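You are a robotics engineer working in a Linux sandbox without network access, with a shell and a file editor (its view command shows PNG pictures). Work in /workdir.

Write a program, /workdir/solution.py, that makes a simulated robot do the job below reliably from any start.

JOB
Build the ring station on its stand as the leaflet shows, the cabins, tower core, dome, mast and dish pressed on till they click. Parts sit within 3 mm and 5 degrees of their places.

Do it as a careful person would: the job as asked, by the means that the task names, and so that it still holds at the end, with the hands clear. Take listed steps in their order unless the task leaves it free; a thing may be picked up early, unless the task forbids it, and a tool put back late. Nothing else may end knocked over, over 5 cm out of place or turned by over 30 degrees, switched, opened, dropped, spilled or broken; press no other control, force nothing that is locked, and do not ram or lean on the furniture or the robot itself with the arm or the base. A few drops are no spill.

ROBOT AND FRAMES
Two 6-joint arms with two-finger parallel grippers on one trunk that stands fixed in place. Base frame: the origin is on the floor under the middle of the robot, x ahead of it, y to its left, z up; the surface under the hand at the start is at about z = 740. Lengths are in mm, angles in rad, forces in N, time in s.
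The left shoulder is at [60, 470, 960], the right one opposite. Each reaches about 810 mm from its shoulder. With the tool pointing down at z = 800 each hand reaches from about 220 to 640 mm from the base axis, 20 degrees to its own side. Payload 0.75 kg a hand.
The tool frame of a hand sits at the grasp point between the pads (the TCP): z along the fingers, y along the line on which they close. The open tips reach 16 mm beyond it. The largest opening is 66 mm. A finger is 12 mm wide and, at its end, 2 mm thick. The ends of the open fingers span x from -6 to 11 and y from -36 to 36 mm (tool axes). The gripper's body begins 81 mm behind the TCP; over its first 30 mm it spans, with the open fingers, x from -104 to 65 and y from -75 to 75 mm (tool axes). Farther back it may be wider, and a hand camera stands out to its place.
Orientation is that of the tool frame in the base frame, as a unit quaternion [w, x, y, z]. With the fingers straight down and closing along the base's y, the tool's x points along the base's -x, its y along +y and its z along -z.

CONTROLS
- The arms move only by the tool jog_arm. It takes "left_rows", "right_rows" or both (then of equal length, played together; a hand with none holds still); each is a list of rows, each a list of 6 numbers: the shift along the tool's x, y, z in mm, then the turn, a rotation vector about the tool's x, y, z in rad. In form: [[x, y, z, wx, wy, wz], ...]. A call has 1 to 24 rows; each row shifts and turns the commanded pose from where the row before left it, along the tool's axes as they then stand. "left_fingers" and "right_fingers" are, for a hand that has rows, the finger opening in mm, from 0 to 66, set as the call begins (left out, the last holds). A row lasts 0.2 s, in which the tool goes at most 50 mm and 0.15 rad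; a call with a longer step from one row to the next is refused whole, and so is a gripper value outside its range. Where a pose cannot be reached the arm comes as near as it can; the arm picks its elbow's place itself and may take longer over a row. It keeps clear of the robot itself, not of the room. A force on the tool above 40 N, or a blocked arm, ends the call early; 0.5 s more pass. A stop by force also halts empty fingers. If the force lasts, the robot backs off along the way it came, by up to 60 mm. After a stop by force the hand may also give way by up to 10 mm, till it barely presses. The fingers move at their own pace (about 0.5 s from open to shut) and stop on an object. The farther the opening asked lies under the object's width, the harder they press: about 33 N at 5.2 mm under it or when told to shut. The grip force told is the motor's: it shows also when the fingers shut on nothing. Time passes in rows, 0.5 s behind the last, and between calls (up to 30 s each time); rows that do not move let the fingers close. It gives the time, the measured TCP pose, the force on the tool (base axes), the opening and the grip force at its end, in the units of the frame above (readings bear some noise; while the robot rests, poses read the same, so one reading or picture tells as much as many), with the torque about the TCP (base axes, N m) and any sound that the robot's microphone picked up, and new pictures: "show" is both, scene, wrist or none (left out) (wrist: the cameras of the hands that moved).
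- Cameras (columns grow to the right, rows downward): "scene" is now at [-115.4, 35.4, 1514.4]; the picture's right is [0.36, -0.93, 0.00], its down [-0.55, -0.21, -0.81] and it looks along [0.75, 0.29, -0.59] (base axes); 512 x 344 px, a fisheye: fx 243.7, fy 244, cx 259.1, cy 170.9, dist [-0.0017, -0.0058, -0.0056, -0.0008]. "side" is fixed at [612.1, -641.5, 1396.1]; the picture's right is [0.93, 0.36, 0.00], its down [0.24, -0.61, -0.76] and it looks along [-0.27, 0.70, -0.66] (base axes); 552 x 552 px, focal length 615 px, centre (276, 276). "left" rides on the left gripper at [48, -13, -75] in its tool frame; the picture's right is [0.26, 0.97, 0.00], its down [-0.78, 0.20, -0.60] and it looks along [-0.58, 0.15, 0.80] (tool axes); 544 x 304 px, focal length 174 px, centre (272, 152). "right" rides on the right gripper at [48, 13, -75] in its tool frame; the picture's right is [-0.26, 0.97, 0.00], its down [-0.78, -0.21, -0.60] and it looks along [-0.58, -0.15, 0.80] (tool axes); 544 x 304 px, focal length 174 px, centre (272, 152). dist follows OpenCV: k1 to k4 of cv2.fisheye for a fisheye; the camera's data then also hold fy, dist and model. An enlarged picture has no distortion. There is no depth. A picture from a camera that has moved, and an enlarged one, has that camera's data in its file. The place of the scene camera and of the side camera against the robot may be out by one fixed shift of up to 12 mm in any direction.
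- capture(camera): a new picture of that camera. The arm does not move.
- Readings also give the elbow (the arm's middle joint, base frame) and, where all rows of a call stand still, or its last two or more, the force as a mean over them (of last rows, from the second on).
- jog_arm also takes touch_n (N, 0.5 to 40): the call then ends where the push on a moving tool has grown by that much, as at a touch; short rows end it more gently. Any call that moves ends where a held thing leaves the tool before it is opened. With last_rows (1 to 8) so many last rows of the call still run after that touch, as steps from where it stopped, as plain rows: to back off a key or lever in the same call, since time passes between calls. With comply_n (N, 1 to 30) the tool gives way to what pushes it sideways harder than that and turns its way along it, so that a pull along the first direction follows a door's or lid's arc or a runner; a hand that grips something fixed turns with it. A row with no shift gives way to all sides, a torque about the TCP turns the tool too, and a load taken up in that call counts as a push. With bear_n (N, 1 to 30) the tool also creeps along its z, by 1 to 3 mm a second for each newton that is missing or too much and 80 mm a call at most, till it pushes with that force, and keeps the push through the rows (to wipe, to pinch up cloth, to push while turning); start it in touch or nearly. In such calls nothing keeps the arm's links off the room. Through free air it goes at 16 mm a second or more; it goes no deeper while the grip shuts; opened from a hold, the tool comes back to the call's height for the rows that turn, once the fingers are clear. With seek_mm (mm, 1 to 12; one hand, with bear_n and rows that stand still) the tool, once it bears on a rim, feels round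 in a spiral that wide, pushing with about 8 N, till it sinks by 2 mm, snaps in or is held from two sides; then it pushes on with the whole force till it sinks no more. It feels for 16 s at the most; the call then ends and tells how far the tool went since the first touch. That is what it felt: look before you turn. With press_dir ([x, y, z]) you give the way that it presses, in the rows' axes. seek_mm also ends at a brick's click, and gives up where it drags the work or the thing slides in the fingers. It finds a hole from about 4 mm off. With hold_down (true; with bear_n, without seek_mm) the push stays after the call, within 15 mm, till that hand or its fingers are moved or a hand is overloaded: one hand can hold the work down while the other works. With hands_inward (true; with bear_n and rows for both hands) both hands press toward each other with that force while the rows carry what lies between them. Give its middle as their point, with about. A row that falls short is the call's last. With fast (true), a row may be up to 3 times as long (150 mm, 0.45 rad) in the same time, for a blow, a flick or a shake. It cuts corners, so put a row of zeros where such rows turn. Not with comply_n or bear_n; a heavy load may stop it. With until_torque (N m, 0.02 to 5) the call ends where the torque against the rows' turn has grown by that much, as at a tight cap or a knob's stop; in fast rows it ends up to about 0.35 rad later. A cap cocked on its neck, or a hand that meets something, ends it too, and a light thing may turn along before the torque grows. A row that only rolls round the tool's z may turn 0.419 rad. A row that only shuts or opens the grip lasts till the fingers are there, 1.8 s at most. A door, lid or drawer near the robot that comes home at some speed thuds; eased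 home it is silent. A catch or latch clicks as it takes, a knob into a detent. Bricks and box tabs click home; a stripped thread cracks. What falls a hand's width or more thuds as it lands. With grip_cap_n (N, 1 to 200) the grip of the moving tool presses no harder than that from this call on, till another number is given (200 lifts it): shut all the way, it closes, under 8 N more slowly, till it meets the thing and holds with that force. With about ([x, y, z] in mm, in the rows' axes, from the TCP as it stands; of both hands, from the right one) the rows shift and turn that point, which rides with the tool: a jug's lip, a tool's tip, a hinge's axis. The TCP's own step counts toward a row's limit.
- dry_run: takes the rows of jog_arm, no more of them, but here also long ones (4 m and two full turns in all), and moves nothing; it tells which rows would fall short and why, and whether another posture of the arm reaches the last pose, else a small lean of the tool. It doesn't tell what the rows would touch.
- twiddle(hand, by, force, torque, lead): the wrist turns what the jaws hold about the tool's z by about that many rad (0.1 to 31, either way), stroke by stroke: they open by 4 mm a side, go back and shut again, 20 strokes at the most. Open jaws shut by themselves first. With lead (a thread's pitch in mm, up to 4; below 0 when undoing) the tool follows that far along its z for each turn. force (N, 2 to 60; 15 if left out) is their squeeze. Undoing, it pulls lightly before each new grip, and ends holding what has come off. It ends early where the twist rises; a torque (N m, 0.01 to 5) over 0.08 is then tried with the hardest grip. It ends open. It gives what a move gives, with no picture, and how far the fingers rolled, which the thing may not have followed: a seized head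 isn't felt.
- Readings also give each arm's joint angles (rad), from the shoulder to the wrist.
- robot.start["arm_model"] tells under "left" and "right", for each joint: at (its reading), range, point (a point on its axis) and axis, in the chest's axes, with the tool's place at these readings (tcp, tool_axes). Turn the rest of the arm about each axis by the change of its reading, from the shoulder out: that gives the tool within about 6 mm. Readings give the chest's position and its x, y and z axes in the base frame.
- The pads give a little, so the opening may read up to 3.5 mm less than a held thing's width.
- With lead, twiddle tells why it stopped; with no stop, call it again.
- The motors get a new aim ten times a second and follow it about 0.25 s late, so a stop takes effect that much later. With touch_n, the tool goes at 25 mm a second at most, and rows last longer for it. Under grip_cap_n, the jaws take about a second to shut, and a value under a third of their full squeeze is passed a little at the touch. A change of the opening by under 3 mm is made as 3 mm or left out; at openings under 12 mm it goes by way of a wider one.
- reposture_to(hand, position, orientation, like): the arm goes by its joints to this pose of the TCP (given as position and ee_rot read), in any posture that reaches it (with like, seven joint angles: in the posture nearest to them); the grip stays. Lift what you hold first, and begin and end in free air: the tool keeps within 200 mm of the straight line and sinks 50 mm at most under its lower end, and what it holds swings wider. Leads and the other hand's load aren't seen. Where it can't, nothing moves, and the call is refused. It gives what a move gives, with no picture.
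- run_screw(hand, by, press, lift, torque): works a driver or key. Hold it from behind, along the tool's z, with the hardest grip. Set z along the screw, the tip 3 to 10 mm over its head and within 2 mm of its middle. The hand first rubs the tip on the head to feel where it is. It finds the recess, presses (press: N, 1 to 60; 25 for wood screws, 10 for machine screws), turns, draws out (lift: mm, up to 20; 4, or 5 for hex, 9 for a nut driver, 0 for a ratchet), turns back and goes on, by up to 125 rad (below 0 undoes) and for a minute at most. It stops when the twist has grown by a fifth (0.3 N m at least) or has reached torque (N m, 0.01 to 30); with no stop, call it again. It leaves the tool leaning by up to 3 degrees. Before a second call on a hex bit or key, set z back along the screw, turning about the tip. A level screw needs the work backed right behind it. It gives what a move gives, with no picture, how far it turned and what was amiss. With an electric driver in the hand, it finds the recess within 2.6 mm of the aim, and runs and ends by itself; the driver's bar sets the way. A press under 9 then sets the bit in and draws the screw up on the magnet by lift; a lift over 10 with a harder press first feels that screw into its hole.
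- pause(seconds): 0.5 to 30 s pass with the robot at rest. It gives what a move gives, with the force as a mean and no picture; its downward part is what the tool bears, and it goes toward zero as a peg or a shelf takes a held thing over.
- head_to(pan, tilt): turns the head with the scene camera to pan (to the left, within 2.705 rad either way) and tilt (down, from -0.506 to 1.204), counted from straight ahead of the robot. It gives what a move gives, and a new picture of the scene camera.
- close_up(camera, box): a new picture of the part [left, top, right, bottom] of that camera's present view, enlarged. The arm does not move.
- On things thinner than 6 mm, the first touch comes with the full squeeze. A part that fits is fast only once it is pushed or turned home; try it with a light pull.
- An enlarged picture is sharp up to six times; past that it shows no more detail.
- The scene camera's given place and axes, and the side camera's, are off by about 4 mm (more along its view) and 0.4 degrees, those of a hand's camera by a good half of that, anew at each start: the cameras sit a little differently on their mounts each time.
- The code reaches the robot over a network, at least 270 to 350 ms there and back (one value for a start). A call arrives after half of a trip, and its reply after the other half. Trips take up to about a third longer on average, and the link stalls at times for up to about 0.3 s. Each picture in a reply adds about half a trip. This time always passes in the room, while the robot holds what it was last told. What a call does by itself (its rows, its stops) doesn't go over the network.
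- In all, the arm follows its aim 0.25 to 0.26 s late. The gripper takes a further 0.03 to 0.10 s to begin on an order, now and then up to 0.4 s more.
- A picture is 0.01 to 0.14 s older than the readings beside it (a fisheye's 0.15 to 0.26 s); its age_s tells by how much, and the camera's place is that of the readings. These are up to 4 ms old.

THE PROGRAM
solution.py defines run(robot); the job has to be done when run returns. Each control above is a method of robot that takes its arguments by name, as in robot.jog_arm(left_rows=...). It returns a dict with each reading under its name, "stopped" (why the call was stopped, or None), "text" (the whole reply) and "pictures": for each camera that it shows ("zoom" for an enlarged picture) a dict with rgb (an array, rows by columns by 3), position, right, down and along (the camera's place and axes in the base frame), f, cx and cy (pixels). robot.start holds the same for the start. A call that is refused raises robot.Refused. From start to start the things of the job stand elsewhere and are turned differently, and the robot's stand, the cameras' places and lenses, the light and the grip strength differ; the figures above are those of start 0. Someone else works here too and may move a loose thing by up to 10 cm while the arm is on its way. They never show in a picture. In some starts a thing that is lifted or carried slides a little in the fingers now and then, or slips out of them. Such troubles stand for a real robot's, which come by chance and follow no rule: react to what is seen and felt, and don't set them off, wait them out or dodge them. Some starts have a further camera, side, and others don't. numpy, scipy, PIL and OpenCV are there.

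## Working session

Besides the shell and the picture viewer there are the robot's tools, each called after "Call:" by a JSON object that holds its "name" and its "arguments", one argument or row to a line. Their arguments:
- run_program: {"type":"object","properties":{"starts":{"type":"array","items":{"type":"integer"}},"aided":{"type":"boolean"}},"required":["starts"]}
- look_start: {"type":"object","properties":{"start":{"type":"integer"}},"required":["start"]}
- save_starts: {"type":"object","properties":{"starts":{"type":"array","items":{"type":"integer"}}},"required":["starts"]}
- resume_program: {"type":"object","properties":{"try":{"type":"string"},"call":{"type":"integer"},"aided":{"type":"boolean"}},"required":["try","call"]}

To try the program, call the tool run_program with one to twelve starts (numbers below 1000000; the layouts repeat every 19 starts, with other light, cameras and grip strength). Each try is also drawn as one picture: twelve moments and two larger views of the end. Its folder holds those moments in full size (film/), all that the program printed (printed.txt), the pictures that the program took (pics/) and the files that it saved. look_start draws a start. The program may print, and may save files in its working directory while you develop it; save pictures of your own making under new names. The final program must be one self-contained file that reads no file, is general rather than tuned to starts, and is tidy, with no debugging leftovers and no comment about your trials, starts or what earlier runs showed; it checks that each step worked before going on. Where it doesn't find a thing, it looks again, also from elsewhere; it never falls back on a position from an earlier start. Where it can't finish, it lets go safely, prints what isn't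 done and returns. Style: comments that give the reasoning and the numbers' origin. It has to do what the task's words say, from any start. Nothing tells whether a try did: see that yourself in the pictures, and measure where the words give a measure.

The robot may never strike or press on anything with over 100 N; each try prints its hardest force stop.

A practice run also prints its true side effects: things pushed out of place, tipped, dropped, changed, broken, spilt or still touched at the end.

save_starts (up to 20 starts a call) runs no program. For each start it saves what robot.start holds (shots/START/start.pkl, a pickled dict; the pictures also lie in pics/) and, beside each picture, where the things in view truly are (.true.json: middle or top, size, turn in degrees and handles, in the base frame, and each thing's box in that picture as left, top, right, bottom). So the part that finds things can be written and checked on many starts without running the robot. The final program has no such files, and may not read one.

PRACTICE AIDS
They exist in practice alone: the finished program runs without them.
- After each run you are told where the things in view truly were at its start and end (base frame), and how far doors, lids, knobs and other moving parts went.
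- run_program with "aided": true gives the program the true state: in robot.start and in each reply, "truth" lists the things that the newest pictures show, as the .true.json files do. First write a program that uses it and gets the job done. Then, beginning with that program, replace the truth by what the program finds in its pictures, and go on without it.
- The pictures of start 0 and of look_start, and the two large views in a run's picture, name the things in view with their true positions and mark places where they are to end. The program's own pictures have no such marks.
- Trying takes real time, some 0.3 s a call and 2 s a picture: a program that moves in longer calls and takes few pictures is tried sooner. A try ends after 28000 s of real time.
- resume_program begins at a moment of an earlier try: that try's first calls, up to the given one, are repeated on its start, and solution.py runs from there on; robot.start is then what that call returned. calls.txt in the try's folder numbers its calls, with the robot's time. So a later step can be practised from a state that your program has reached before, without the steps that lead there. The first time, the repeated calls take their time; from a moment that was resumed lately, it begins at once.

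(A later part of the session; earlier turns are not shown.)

```bash
cd /workdir; sed -n 1,340p src/h_build.py
```

```text
from g_job import *

# ---------------------------------------------------------------------------------------------
# Taking parts and fitting them
# ---------------------------------------------------------------------------------------------

# Forces (N) tried in turn on a part that has to click. The arm stops itself at a reading of 40 N.
CLICK_FORCES = (8, 12, 16, 20, 24, 28)
# Where a part that won't go on is tried next (mm along and across the camera's line of sight). The chamfers
# catch it from about 1.5 mm off.
RETRIES = [(0, 0), (0, 0), (1.4, 0), (-1.4, 0), (0, 1.4), (0, -1.4), (2.8, 0), (-2.8, 0)]
PADS = shift(*TIP - 4 * UP)     # where the fingers bear on a part, and about which it swings
DEGREES = np.array([1, 1, 1, 57.3, 57.3, 57.3])     #DEBUG


class Held:
    """A part in a hand. P is its pose in the tool's frame, and usual where it is expected to stay."""

    def __init__(self, thing, grasp, source, P):
        self.thing, self.kind, self.grasp, self.width, self.source = thing, thing.kind, grasp, grasp.width, source
        self.P = self.usual = P
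        self.deliveries = 0
        self.balked = False       # whether it has met something where there should have been room

    def barely(self):
        """Whether it has slid so far that the fingertips hold it by less than 4 mm."""
        points = carry(self.P, self.kind.skin)
        points = points[np.abs(points[:, 0] - TIP[0]) < 6]
        return not (points[np.abs(points[:, 1]) > self.width / 2 - 1.5, 2] < TIP[2] - 4).any()


class Handler(Workplace):
    """The single operations: taking a part, setting it down, fitting it, pressing it home."""

    def __init__(self, robot):
        super().__init__(robot)
        self.planner = Planner(self.scene, self.arms)
        self.lost_at = None       # where the hand was when it last missed a part

    def look_at(self, arm, thing):
        view = arm.look(np.r_[thing.points(), ball(thing.centre, thing.kind.radius * .6 + 12)])
        return view.variant(cover=self.scene.beside(thing))

    def inspect(self, arm, thing):
        """Finds a part and its surroundings exactly with the hand's camera."""
        kind, scene = thing.kind, self.scene
        if thing.place is not None:
            self.find_station(arm)
            return
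        scene.refresh(arm.look(ball(thing.centre, 85)))
        view, fixed = self.look_at(arm, thing), scene.holder_of(kind, thing.T) is not None

        def refine(T):
            """Lying flat is the rule; a tilt, as on a tray's rim, has to be borne out clearly better."""
            if thing.fallen:
                return Fit(kind.shape, [view], T, doubt_from(T, T @ shift(*kind.middle), .5, 1))
            flat = scene.resting(kind, T)
            cov = doubt(flat, (4, 4, .8), (1, 1, 2) if fixed else (.2, .2, 8))      # a panel leans a little in its holder
            fit = Fit(kind.shape, [view], locate(kind.shape, view, flat, cov, 10, rad([0] if fixed else [-10, 0, 10])).T, cov)
            if not fixed:
                cov = doubt(flat, (4, 4, 3), (7, 7, 8))
                tilted = Fit(kind.shape, [view], fit.T, cov, Fit(kind.shape, [view], fit.T, cov).T, 1)
                fit = tilted if tilted.match > fit.match + .06 else fit
            return fit

        def worth(fit):
            """A fit that floats over the floor, or is sunk in it, has the part lying in a way that it doesn't."""
            points = carry(fit.T, kind.skin)
            grounded = thing.fallen or abs((points[:, 2] - scene.floor(points)).min()) < 7
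            near = norm(carry(fit.T, kind.middle) - thing.centre) < 30
            return fit.match * fit.count / (fit.count + 20) * near * (1 if grounded else .4)
        fit = refine(thing.T)
        if worth(fit) < .62 and not fixed and not thing.fallen:       # the survey may have mistaken how it lies
            small = view.shrunk(1.4 * norm(thing.centre - view.camera[:3, 3]) / view.f)
            guesses = scene.candidates(small, kind, small.project(thing.centre), kind.free_rests)
            fit = max([fit] + [refine(t.T) for t in sorted(guesses, key=lambda t: -t.merit)[:3]], key=worth)
        if kind.name == 'core' or kind.name in ONE_WAY_UP and not thing.fallen:
            # These look much the same when turned over, the core about the middle of its barrel. A segment's plain
            # underside fits its top as well, whereas the windows, a quarter of the top's edges, fit only there.
            pivot = shift(0, 0, 22) if kind.name == 'core' else shift(*kind.middle)
            flipped = refine(fit.T @ pivot @ OVER @ inv(pivot))
            fit = max(fit, flipped, key=lambda f: worth(f) * (1.15 if kind.name == 'segment' and f.T[2, 2] > 0 else 1))
        say('inspect', kind.name, 'match %.2f n %d' % (fit.match, fit.count), carry(fit.T, kind.middle) - thing.centre, 'tilt %.1f' % np.degrees(angle(fit.T[:3, 2], UP)), show=(view, [(kind.shape, fit.T)] + [(t.kind.shape, t.T) for t in scene.trays + scene.loose if t is not thing]))    #DEBUG
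        if worth(fit) < .45 or scene.at_ring(thing) and not thing.fallen:
            scene.forget(thing)
            scene.phantoms.append(thing)
            self.search_around(thing.centre)
            raise Trouble(f'the {kind.name} is not where it was')
        thing.T, thing.merit = fit.T, max(thing.merit, worth(fit))

    def look_pose(self, arm, plan):
        """Backed off from a grasp, so that the part shows above the fingers in the picture."""
        space, T = Space(self.scene), plan.tool
        if 0 < plan.grasp.width < 5:        # from there a plate would show edge on, which tells little
            T = min((T @ about_x(a) for a in (-.45, .45)), key=lambda U: arm.strain(U @ shift(0, 0, -75)))
        for lift, back in ((0, 75), (20, 75), (40, 50), (70, 50), (70, 20), (110, 50), (110, 0)):
            L = arm.within_reach(shift(0, 0, lift) @ T @ shift(0, 0, -back))
            q = arm.joints_for(L)
            clear = space.gap(L, 0, 66, False) > 15 and self.lowest(arm, L) > TABLE + 45 and arm.body_gap(L, q) > 10
            if clear and q[4] > LOW[4]:
                break
        return L

    def approach(self, plan):
        """Looks at the part and plans again with what shows. Gives None if another move may now be better."""
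        arm, thing = plan.arm, plan.thing
        for _ in range(3):
            planned = plan.tool
            self.travel(arm, self.look_pose(arm, plan), 66)
            self.inspect(arm, thing)
            again = self.planner.move(thing, arm)
            if again is None or again.cost > plan.cost + 6 and thing.looks < 2:
                thing.looks += 1
                return None
            plan = again
            if not differ(planned, plan.tool, 25, 30):
                break
        return plan

    def pick(self, plan):
        arm, thing, kind, grasp, T = plan.arm, plan.thing, plan.thing.kind, plan.grasp, plan.tool
        say('pick', arm.name, kind.name, 'cost %.1f' % plan.cost, 'lean %.0f' % np.degrees(angle(T[:3, 2], -UP)), 'width', grasp.width, 'skew', np.degrees(turn_of(grasp.skew)), carry(T, TIP), 'relay' if plan.place is None else '')    #DEBUG
        way_out = self.scene.way_out(thing)
        back = -T[:3, 2] if way_out.any() else UP
        arm.line(arm.within_reach(shift(*24 * back) @ T), 20, opening=grasp.opening)
        arm.settle(shift(*18 * back) @ T, TIP, (1.2, 1.2, 3, .02, .02, .02), 2)
        # A last look, since the part may have been moved while the hand came down.
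        view = self.look_at(arm, thing)
        fit = Fit(kind.shape, [view], thing.T, doubt(thing.T, (1.5, 1.5, .7), (.2, .2, .1 if grasp.width < 5 else 1.5)))
        say('second', 'match %.2f n %d' % (fit.match, fit.count), fit.T[:3, 3] - thing.T[:3, 3], show=(view, [(kind.shape, fit.T)]))    #DEBUG
        if fit.count > 40 and fit.match < .35:
            raise Trouble(f'the {kind.name} has moved')
        pads = carry(T, TIP)
        moved = shift(*carry(fit.T @ inv(thing.T), pads) - pads) if fit.count > 40 and fit.match > .6 else pose()
        T = moved @ T
        thing.failed.append((arm, grasp))       # until it proves otherwise
        arm.settle(shift(*16 * back) @ T, TIP, (.8, .8, 3, .02, .02, .02), 2)
        arm.line(shift(*2 * back) @ T, 6)
        if arm.miss(T, TIP)[2] > -8:
            arm.settle(T, TIP, (.8, .8, .7, .025, .025, .025), 3)
        say('at grasp', arm.miss(T, TIP) * DEGREES, arm.force)    #DEBUG
        if arm.miss(T, TIP)[2] < -3:
            raise Trouble(f'something keeps the hand from the {kind.name}')
        # The closing fingers centre the part and square it up; only the error within their plane remains.
        off = inv(arm.tool() @ PADS) @ T @ PADS
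        P = PADS @ shift(off[0, 3], 0, off[2, 3]) @ about_y(turn_of(off)[1]) @ inv(grasp.G @ PADS)
        arm.grip(0)
        say('gripped', arm.opening)    #DEBUG
        if not max(1, grasp.width - 4) < arm.opening < grasp.width + 2.5:
            self.let_go(arm, grasp.opening)
            raise Trouble(f'the {kind.name} was not caught')
        thing.relays += thing.place is not None
        self.scene.forget(thing)
        arm.held, taken = Held(thing, grasp, moved @ plan.source, P), arm.tool()
        for step in [10 * UP, 10 * UP + way_out] * bool(way_out.any()) + [35 * UP + way_out]:
            arm.line(arm.within_reach(shift(*step) @ taken), 6)
        self.still_held(arm)
        if self.tray_lifted(arm):
            arm.line(taken, 4)
            self.scene.loose.append(thing)
            self.let_go(arm, grasp.opening)
            raise Trouble(f'the tray came up with the {kind.name}')
        self.see_held(arm)      # its edges are clearer over the tray than over the dark stand
        thing.failed.pop()

    def drag(self, plan):
        """Stretched out, the arm gives about 2 mm to the newton; each try aims a little deeper into the part's top."""
        arm, thing, T, way = plan.arm, plan.thing, plan.tool, (plan.target - plan.source)[:3, 3]
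        thing.relays += 1
        arm.line(arm.within_reach(shift(0, 0, 20) @ T), 15, opening=0)
        arm.settle(shift(0, 0, 6) @ T, TIP, (1.2, 1.2, 2, .03, .03, .03), 3)
        depth = min(3 + thing.relays, 8) * UP
        arm.follow([arm.joints_for(shift(*share * way - depth) @ T) for share in np.linspace(0, 1, 6)], 4)
        say('dragged', way, arm.miss(shift(*way) @ T, TIP) * DEGREES, arm.force)    #DEBUG
        arm.rise(45, 12)
        thing.T = shift(*way) @ thing.T

    def tray_lifted(self, arm):
        """A part that binds on its peg or in its holder takes the light tray with it."""
        for tray in self.scene.trays:
            if tray.kind.name == 'tower_tray' and (np.abs(inv(tray.T) @ arm.held.source)[:2, 3] < tray.kind.half[:2]).all():
                cover = self.scene.solids() + [(arm.held.kind.shape, arm.tool() @ arm.held.P)]
                view = arm.look(tray.points()).variant(cover=cover)
                lying = Fit(tray.kind.shape, [view], tray.T, doubt(tray.T, (4, 4, .7), (.2, .2, 2)))
                say('tray', 'match %.2f n %d' % (lying.match, lying.count), apart(tray.T, lying.T) * DEGREES, show=(view, [(tray.kind.shape, lying.T)]))    #DEBUG
                if lying.count > 120 and lying.match < .45:
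                    cov = doubt(tray.T, (6, 6, 12), (6, 6, 3))
                    raised = max((Fit(tray.kind.shape, [view], shift(0, 0, z) @ tray.T, cov) for z in (5, 15, 25)),
                                 key=lambda f: f.score)
                    say('tray raised', 'match %.2f n %d' % (raised.match, raised.count), apart(tray.T, raised.T) * DEGREES)    #DEBUG
                    return raised.match > lying.match + .1 and carry(raised.T, tray.kind.skin)[:, 2].max() > TABLE + 18
        return False

    def let_go(self, arm, opening):
        arm.held = None
        arm.grip(opening)
        if abs(arm.tool()[2, 1]) > .3:      # one finger lies under the part, and has to be drawn out
            arm.line(arm.within_reach(arm.tool() @ shift(0, 0, -35)), 8)
        arm.rise(45, 12)

    def still_held(self, arm):
        if arm.opening < max(1, arm.held.width - 4):
            name, arm.held, self.lost_at = arm.held.kind.name, None, arm.tool()[:3, 3]
            raise Trouble(f'the {name} slipped out')

    def see_held(self, arm, view=None):
        """Measures how the part sits in the fingers. The pads leave it little freedom but to slide and swing between them."""
        self.still_held(arm)
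        held = arm.held
        inside = (view or arm.look(carry(arm.tool() @ held.P, held.kind.skin), 1.5)).variant(arm.eye)
        play = .1 if held.width < 5 else 1        # a plate lies quite flat on them

        def fit_near(P, mm, swing):
            """It may also be turned a little about what was the vertical when it was taken."""
            cov = (doubt_from(P, PADS, (mm, .5 * play, mm), (.12, swing, .12))
                   + doubt(P, 0, (0, 0, 1.5 * play), (P @ inv(held.source))[:3, :3]))
            return Fit(held.kind.shape, [inside], P, cov)
        # Unless it clearly has moved, it still sits as it did. That goes above all for its tilt: seen from above,
        # several degrees of it change the picture no more than a shadow does. Only the long panel shows it well.
        least = .7 if held.kind.name == 'panel' else .12
        fit = fit_near(held.usual, 1, least)
        for other, margin in ((fit_near(held.usual, 3, least), .05), (fit_near(held.usual, 3, 4), .1)):
            if other.match > fit.match + margin:
                fit = other
        if fit.match < .6:
            for a in rad(np.arange(-45, 46, 3 if play < 1 else 9)):
                swung = PADS @ about_y(a) @ inv(PADS) @ held.usual
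                other = fit_near(swung if play < 1 else sweep(held.kind.shape, swung, inside, inside.f / 12)[1], 2, 4)
                if other.match > max(.65, fit.match + .1) and other.count > fit.count / 2:
                    fit = other
        if fit.match > .6 and differ(held.usual, fit.T, 2, 2):
            held.usual = fit.T
            fit = fit_near(held.usual, 1, least)
        say('held', 'match %.2f n %d' % (fit.match, fit.count), np.kron(np.eye(2), held.P[:3, :3]) @ apart(held.P, fit.T) * DEGREES, show=(inside, [(held.kind.shape, fit.T)]) if fit.match < .7 or play < 1 else None)    #DEBUG
        if fit.match > .5:
            held.P = fit.T

    def see_station(self, view, T, mm, degrees, without=None, insist=False):
        """The station's pose as this picture has it, or None. It takes up what calibration has left of the arm's errors."""
        cover = [(arm.held.kind.shape, view.tool @ arm.held.P) for arm in self.arms if arm.held]
        cover += [(without.kind.shape, T @ without.place)] if without else []
        shape = self.scene.station_without(without) if without else self.scene.station
        cov = doubt(T, (mm, mm, .7), (.15, .15, degrees)) + doubt_from(T, view.tool, .6, .25)
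        fit = Fit(shape, [view.variant(cover=cover)], T, cov)
        say('station', 'match %.2f n %d' % (fit.match, fit.count), apart(T, fit.T) * DEGREES, show=(view.variant(cover=cover), [(shape, fit.T)] + cover))    #DEBUG
        if insist and fit.match < .4 and fit.count > 100:
            raise Trouble('the stand has moved')
        # Shut fingers can hide nine tenths of it; the few edges left then have to match all the better.
        return fit.T if fit.match > .5 and fit.count > 60 or fit.match > .62 and fit.count > 35 else None

    def hover(self, arm, T):
        """Goes to a pose near T that is above the whole station, and backed off so that the fingers hide little of it."""
        for back in (35, 0):
            H = T @ shift(0, 0, -back)
            H = arm.within_reach(shift(0, 0, max(0, self.skyline() - 7 - self.lowest(arm, H))) @ H)
            q = arm.joints_for(H)
            if q[4] > LOW[4] and arm.body_gap(H, q) > 10:
                break
        self.travel(arm, H)

    def find_station(self, arm, without=None):
        """The station's pose, seen from the hover."""
        stand = self.see_station(arm.look(self.scene.stand.points(), 1.1), self.scene.stand.T, 3, 1.5, without)
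        if stand is None:
            raise Trouble('the stand is not where it was')
        self.scene.move_stand(stand)
        return stand

    def come_down(self, arm, T):
        """From the hover across to straight above T, then down to it."""
        height = arm.tool()[2, 3] - T[2, 3]
        if height > 3 and norm(arm.tool()[:2, 3] - T[:2, 3]) > 6:
            arm.line(arm.within_reach(shift(0, 0, height) @ T), 15)
        arm.line(T, 12)

    def deliver(self, plan):
        """Brings the held part where the plan says, planning anew if it has slid in the fingers."""
        arm, held = plan.arm, plan.arm.held
        held.deliveries += 1
        for _ in range(3):
            if differ(inv(plan.grasp.G), held.P, 4, 6):
                # A part that is barely held is not carried in over the station.
                far = norm((arm.tool() - self.scene.stand.T)[:2, 3]) > 120
                plan = self.planner.onward(arm, plan.place is not None and not (far and held.barely()))
            before = held.P
            if plan.place is None:
                self.travel(arm, shift(0, 0, 35) @ plan.target @ plan.grasp.G)
            else:
                self.hover(arm, shift(0, 0, held.kind.entry + 12) @ plan.target @ inv(held.P))
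            self.see_held(arm)
            if not differ(before, held.P, 4, 6):
                break
        else:
            raise Trouble(f'the {held.kind.name} keeps sliding')
        self.set_down(arm, plan) if plan.place is None else self.fit_in(arm, plan)

    def set_down(self, arm, plan):
        held = arm.held
        P = inv(plan.grasp.G) if differ(inv(plan.grasp.G), held.P, 4, 6) else held.P
        T, foot = plan.target @ inv(P), carry(P, held.kind.middle)
        arm.line(shift(0, 0, 20) @ T, 8)
        for height in (18, 14, 10, 6, 2, -1):       # short steps, so that it presses but lightly on what it meets early
            arm.step(shift(0, 0, height) @ T, foot, (1.5, 1.5, .7, .015, .015, .05), free=False)
            if height < 18 and arm.miss(shift(0, 0, height) @ T, foot)[2] < -3:
                break
        self.still_held(arm)
        say('set down', held.kind.name, arm.miss(T, foot) * DEGREES)    #DEBUG
        if arm.miss(T, foot)[2] < -5 and not held.balked:
            held.balked = True
            self.planner.blocked.append(carry(plan.target, held.kind.middle)[:2])
            raise Trouble(f'something lies where the {held.kind.name} was to go')
        held.thing.T = self.scene.resting(held.kind, shift(*-arm.miss(T, foot)[:2], 0) @ plan.target)
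        held.thing.relays += 1
        held.thing.fallen = False
        self.scene.loose.append(held.thing)
        self.let_go(arm, release_opening(T, held.width, differ(held.thing.T, plan.target, 99, 20)))

    def line_up(self, arm, place, rough, offset):
        """Holds the part just over its pegs, and corrects by sight till it is in line. Gives the tool's pose with it seated."""
        held, kind, stand = arm.held, arm.held.kind, rough
        within = np.array([.3, .3, 1, .008, .008, .05 if kind.symmetry == ROUND else .35 / kind.radius])

        def seat():
            return shift(*offset) @ stand @ place @ inv(held.P)
        self.come_down(arm, shift(0, 0, kind.entry + 8) @ seat())
        for height in (4, 3, 3, 3):
            arm.settle(shift(0, 0, kind.entry + height) @ seat(), held.P[:3, 3], within, 3)
            if arm.miss(shift(0, 0, kind.entry + height) @ seat(), held.P[:3, 3])[2] < -5:
                held.balked = True
                raise Trouble(f'the {kind.name} meets something above its place')
            view = arm.look(np.r_[carry(arm.tool() @ held.P, kind.skin), ball(carry(stand @ place, kind.entry * UP), 30)], 1.15)
            before = held.P
            self.see_held(arm, view)
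            if differ(before, held.P, 4, 5):        # too much to be put right this close to the station
                raise Trouble(f'the {kind.name} has slid in the fingers')
            seen = self.see_station(view, rough, 1.2, .7, insist=True)
            stand = stand if seen is None else seen
            miss = arm.miss(shift(0, 0, kind.entry + height) @ seat(), held.P[:3, 3])
            say('miss', miss * DEGREES)    #DEBUG
            if norm(miss[:2]) < 1.5 and norm(miss[3:5]) < .03:
```

```bash
cd /workdir; sed -n 340,660p src/h_build.py
```

```text
            if norm(miss[:2]) < 1.5 and norm(miss[3:5]) < .03:
                break
        arm.settle(shift(0, 0, kind.entry + 2.5) @ seat(), held.P[:3, 3], within, 4)
        say('lined up', arm.miss(shift(0, 0, kind.entry + 2.5) @ seat(), held.P[:3, 3]) * DEGREES)    #DEBUG
        return seat()

    def lower(self, arm, seat, heights, forces):
        """Steps down through these heights over the seat. Where the part sticks it is pushed; False if it stays stuck."""
        kind, foot = arm.held.kind, arm.held.P[:3, 3]
        within = np.array([.3, .3, .6, .008, .008, .05 if kind.symmetry == ROUND else .35 / kind.radius])

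        def height():
            return -arm.miss(seat, foot)[2]
        for goal in heights:
            if height() > goal + .5:
                arm.step(shift(0, 0, goal) @ seat, foot, within, free=False)
                say('lowered', goal, arm.miss(seat, foot) * DEGREES, arm.force)    #DEBUG
        for force in forces:
            if height() < heights[-1] + 1.3:
                break
            arm.bear(shift(0, 0, height()) @ seat, foot, -force * UP)
            say('pushed', force, arm.miss(seat, foot) * DEGREES, arm.force)    #DEBUG
        return height() < heights[-1] + 1.3

    def press(self, arm, T, point, forces):
        """Bears down with that point of the tool, at about T, ever harder until a click is heard."""
        clicks = arm.clicks
        # The ring overhangs the stand's foot by 20 mm; a push that slants inward there keeps it from tipping.
        out = (carry(T, point) - self.scene.stand.T[:3, 3]) * (1, 1, 0)
        way = -UP - .18 * unit(out) * (norm(out) > 60)
        for force in forces:
            miss = arm.miss(T, point)
            if arm.clicks > clicks or miss[2] > 1.5 and miss[2] + norm(miss[:2]) > 4:      # the latter as the stand begins to tip
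                break
            arm.bear(shift(0, 0, -miss[2]) @ T, point, force * way)
            say('pressed', force, arm.miss(T, point) * DEGREES, arm.force)    #DEBUG
        arm.bear(shift(0, 0, -arm.miss(T, point)[2]) @ T, point, 0 * way)
        say('relaxed', arm.miss(T, point) * DEGREES, arm.force)    #DEBUG

    def thread(self, arm, seat):
        """Lowers the lined-up part onto its pegs. Gives the seat as they define it, or None if the part sticks."""
        kind, foot = arm.held.kind, arm.held.P[:3, 3]
        if not self.lower(arm, seat, kind.entry + np.array([1, -1.5, -4.5]), (3, 6)):
            return None
        seat, end = shift(*-arm.miss(seat, foot)[:2], 0) @ seat, 3 if kind.clicks else .5
        self.lower(arm, seat, np.r_[np.arange(kind.entry - 8, end + 1.5, -4), end], (5, 10))
        height, before = -arm.miss(seat, foot)[2], arm.held.P
        if height < 4.3:
            return seat
        # A part that has gone well down without giving in the fingers is on its pegs and merely binds there.
        self.see_held(arm)
        return seat if height < kind.entry - 7 and not differ(before, arm.held.P, 2.5, 3) else None

    def fit_in(self, arm, plan):
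        """Lines the held part up with its place, lowers it onto its pegs and presses it home."""
        scene, held, kind, thing = self.scene, arm.held, arm.held.kind, arm.held.thing
        place, clicks = inv(scene.stand.T) @ plan.target, arm.clicks
        for k, (along, across) in enumerate(RETRIES):
            if k % 2 == 0:
                if k:
                    self.hover(arm, arm.tool())
                stand = self.find_station(arm)
            ahead = unit(arm.tool()[:3, :3] @ SIGHT * (1, 1, 0))
            aimed = self.line_up(arm, place, stand, along * ahead + across * np.cross(UP, ahead))
            seat = self.thread(arm, aimed)
            if seat is not None or arm.clicks > clicks:
                break
            arm.rise(kind.entry + 10 + arm.miss(aimed, held.P[:3, 3])[2], 5)
        else:
            thing.failed.append((arm, held.grasp))
            held.balked = True
            raise Trouble(f'the {kind.name} would not go on')
        scene.put_on(thing, plan.place)
        try:
            if arm.clicks == clicks:
                self.press(arm, seat, held.P[:3, 3], CLICK_FORCES if kind.clicks else (4,))
                thing.home = not kind.clicks and arm.miss(seat, held.P[:3, 3])[2] > -2
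        finally:
            self.let_go(arm, held.width + 2 * RELEASE)
            thing.clicked = arm.clicks > clicks
        self.check_fitted(arm, thing)

    def fit_seated(self, views, thing):
        """Fits a part on its pegs, at any height. views are pairs of a picture and the station's pose in it."""
        kind, others = thing.kind, self.scene.station_without(thing)
        views = [v.variant(inv(stand) @ v.camera, [(others, pose())]) for v, stand in views]
        fits = [Fit(kind.shape, views, shift(0, 0, z) @ thing.place, doubt(thing.place, (.8, .8, 2.5), 2))
                for z in np.arange(0, kind.entry, 5)]
        fit = max(fits, key=lambda f: f.score - 3 * abs(f.T[2, 3] - thing.place[2, 3]))       # in doubt, it is seated
        say('placed', kind.name, 'clicked' * thing.clicked, 'match %.2f n %d' % (fit.match, fit.count), apart(thing.place, fit.T) * DEGREES, show=(views[0], [(kind.shape, fit.T)]) if len(views) == 1 else None)    #DEBUG
        return fit

    def check_fitted(self, arm, thing):
        """Looks whether a part is on its pegs, and whether it is all the way down."""
        scene, kind = self.scene, thing.kind
        view = arm.look(np.r_[thing.points(), ball(thing.centre, 45)], 1.2)
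        stand = self.see_station(view, scene.stand.T, 2, 1, thing)
        fit = self.fit_seated([(view, scene.stand.T if stand is None else stand)], thing)
        if fit.match < .45 and not thing.clicked:
            scene.forget(thing)
            self.lost_at = thing.centre
            raise Trouble(f'the {kind.name} is not in its place')
        thing.high = max(0, fit.T[2, 3] - thing.place[2, 3])
        thing.home = thing.home or thing.clicked or thing.high < 2 and not kind.clicks

    def press_home(self, thing):
        """Presses on top of a part that is on its pegs but hasn't clicked or gone right down."""
        thing.pushes += 1
        plan = self.planner.pressing(thing)
        if plan is None:
            raise Trouble(f'the {thing.kind.name} cannot be pressed on')
        arm, place = plan.arm, inv(self.scene.stand.T) @ plan.target
        self.hover(arm, shift(0, 0, thing.high + 12) @ plan.target @ plan.grasp.G)
        arm.grip(plan.grasp.width)
        clicks, T = arm.clicks, self.find_station(arm, thing) @ place @ plan.grasp.G
        self.come_down(arm, shift(0, 0, thing.high + 8) @ T)
        arm.settle(shift(0, 0, thing.high + 3) @ T, TIP, (.4, .4, 1, .02, .02, .03))
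        arm.line(shift(0, 0, -1) @ T, 2)
        self.press(arm, T, TIP, CLICK_FORCES if thing.kind.clicks else (5, 10))
        thing.clicked = thing.clicked or arm.clicks > clicks
        thing.home = not thing.kind.clicks and abs(arm.miss(T, TIP)[2]) < 2
        self.lift_off(arm, 45)
        arm.grip(40)
        self.check_fitted(arm, thing)


class Builder(Handler):
    """Decides what to do next from what is known, and takes stock anew after any trouble."""

    MOST_TROUBLES, MOST_MOVES = 30, 120

    def __init__(self, robot):
        super().__init__(robot)
        self.scanned = False        # whether the hands have looked over the table since a part was last missed
        self.reviewed = False       # whether they have looked the station over since there was cause to
        self.pops = 0               # how many have been heard and looked into
        self.suspects = []          # the parts that may be the one that has popped, the likeliest last

    def all_fast(self):
        """Whether a click has been heard for each part that has to click, and another for each pop."""
        return sum(arm.clicks - arm.pops for arm in self.arms) >= sum(t.kind.clicks for t in self.scene.built)

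    def get_clear(self, arm):
        """Eases whatever push the hand is giving, and lifts it from among the parts."""
        if not arm.parked and self.scene.stand and self.lowest(arm, arm.tool()) < self.skyline() - 10:
            arm.command(arm.q - arm.lag(arm.q).mean(0))
            arm.rise(40, 10)

    def take_stock(self):
        """Gets the hands out of the way and surveys the table."""
        for arm in self.arms:
            self.get_clear(arm)
            if arm.held:
                self.still_held(arm)
        self.clear_view()
        self.reviewed = False
        if self.scene.stand is None:
            self.scene.first_survey()
        elif any(arm.held for arm in self.arms):
            self.scene.move_stand(self.scene.stand_seen())
        else:
            self.scene.survey()
            self.scanned = self.scanned and not self.scene.lacks()

    def search(self, everywhere):
        """Scans the trays, and while parts are lacking, the place where one was missed, the station and the table round it."""
        scene = self.scene
        for point in [self.lost_at] * (self.lost_at is not None) + [scene.stand.centre] * everywhere:
            self.search_around(point)
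        quarters = [scene.stand.centre + (x, y, 0) for x in (-60, 60) for y in (-60, 60)]
        spots = [t.centre for t in scene.trays] + quarters[::1 if everywhere else 3]
        for k, spot in enumerate([self.lost_at] * (self.lost_at is not None) + spots):
            if scene.lacks() or not scene.built and k < len(scene.trays):
                self.scan(self.arms[int(spot[1] < scene.stand.centre[1])], np.r_[spot[:2], TABLE])
        self.scanned, self.lost_at = True, None

    def seek(self, kind):
        """Looks farther afield for a kind of part that hasn't been found."""
        self.scene.phantoms = self.scene.phantoms[len(self.scene.phantoms) // 2 + 1:]
        self.clear_view()
        self.scene.survey(ALL_TILES, 400)
        self.search(True)
        if not any(t.kind is kind for t in self.scene.loose):
            raise Trouble(f'no {kind.name} is to be seen')

    def review(self):
        """Looks the station over. What is gone has to be found again, and what stands high pressed."""
        scene = self.scene
        views = self.look_around(scene.stand.T[:3, 3] + 90 * UP, carry(scene.stand.T, scene.station.ends.reshape(-1, 3)), 2)
        views = [(view, self.see_station(view, scene.stand.T, 3, 1.5)) for view in views]
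        views = [(view, stand) for view, stand in views if stand is not None]
        if not views:
            raise Trouble('the station is not where it was')
        covered = False      # the tower's highest part vouches for those under it, which it mostly hides
        for thing in scene.built[::-1]:
            in_tower = not thing.place[:2, 3].any()
            if in_tower and covered:
                continue
            fit = self.fit_seated(views, thing)
            high = fit.T[2, 3] - thing.place[2, 3]
            covered = covered or in_tower and fit.match > .55 and high < 2.5
            if fit.count > 80 and fit.match < .3:
                scene.forget(thing)
                self.scanned = False
            elif fit.count > 80 and fit.match > .55 and high > 2.5:
                thing.high, thing.home = high, False
        self.reviewed = True

    def advance(self):
        """Does the next thing that is needed; False when nothing is left."""
        scene, kind = self.scene, self.scene.due()
        uncalibrated, holding = ([a for a in self.arms if test(a)] for test in (lambda a: not a.calibrated, lambda a: a.held))
        unpressed = [t for t in scene.built if not t.home and t.pushes < 2]
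        things = [t for t in scene.loose if t.kind is kind]
        self.suspects = [t for t in self.suspects if t in scene.built and not self.all_fast()]
        if uncalibrated:
            self.calibrate(uncalibrated[0])
        elif holding:
            self.deliver(self.planner.onward(holding[0], holding[0].held.deliveries < 4 and not holding[0].held.balked))
        elif sum(arm.pops for arm in self.arms) > self.pops:
            # Something has popped. If it is still on its pegs, what is open from above is pressed till it clicks again.
            self.review()
            self.pops, clicking = sum(arm.pops for arm in self.arms), [t for t in scene.built if t.kind.clicks]
            self.suspects = [t for t in clicking[:-1] if t.kind.name == 'cabin'] + clicking[-1:]
        elif unpressed:
            self.press_home(unpressed[0])
        elif self.suspects:
            self.press_home(self.suspects.pop())
        elif scene.built and not self.reviewed:
            self.review()
        elif kind is None:
            return False
        elif not self.scanned:
            self.search(False)
        elif not things:
            self.seek(kind)
        else:
            self.checkpoint(kind.name)    #DEBUG
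            self.fetch(things)
        return True

    def fetch(self, things):
        """One move toward fitting one of the things. If none is found, the fingers may next brush past their neighbours."""
        plan = self.planner.plan([t for t in things if t.fallen]) or self.planner.plan(things)      # a fallen one is in the way
        if plan is None or plan.thing.looks > 4:
            self.planner.least = max(self.planner.least - 1.5, -5.5)
            self.scanned = False
            if plan is None:
                thing = min((t for t in things if not t.fallen), key=lambda t: t.merit, default=None)
                if thing:       # it may lie otherwise than it seemed
                    self.scene.forget(thing)
                    self.search_around(thing.centre)
                raise Trouble(f'no hand can take the {things[0].kind.name}')
        plan = self.approach(plan)
        if plan and not plan.grasp.width:
            self.drag(plan)
            self.take_stock()
        elif plan:
            self.pick(plan)
            self.planner.least = -1.
            self.deliver(plan)
            # Parts that merely lie on their pegs are looked over before the next step locks them in.
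            self.reviewed = self.scene.due() is things[0].kind or things[0].kind.clicks and self.scene.due() is not None

    def build(self):
        upset, troubles = self.scene.stand is None, 0
        for _ in range(self.MOST_MOVES):
            try:
                if upset:
                    self.take_stock()
                upset = False
                if not self.advance():
                    break
            except (Trouble, self.robot.Refused) as trouble:
                say('TROUBLE', trouble)    #DEBUG
                print(f'Taking stock: {trouble}.')
                upset, troubles = True, troubles + 1
                if troubles == self.MOST_TROUBLES:
                    break

    def finish(self):
        """Sets down what is still held and takes the hands away. If setting down keeps failing, the fingers open there."""
        for attempt, arm in product(range(4), self.arms):
            try:
                if arm.held and attempt < 2:
                    self.deliver(self.planner.onward(arm, False))
                elif arm.held:
                    self.let_go(arm, 66)
                self.get_clear(arm)
                self.park(arm)
            except (Trouble, self.robot.Refused) as trouble:
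                say('TROUBLE', trouble)    #DEBUG
                print(f'While clearing away: {trouble}.')

    def undone(self):
        lines = [f'{len(self.scene.open_places(KINDS[name]))} {name} not fitted'
                 for name, _ in STEPS if self.scene.open_places(KINDS[name])]
        lines += [f'a {t.kind.name} has not gone home' for t in self.scene.built if not t.home]
        return lines or ['a part has popped and not clicked again'] * (not self.all_fast())

    def checkpoint(self, name):    #DEBUG
        pass    #DEBUG


def run(robot):
    builder = Builder(robot)
    try:
        builder.build()
    finally:
        builder.finish()
    print('Not done: ' + '; '.join(builder.undone()) if builder.undone() else 'The station is built.')
```

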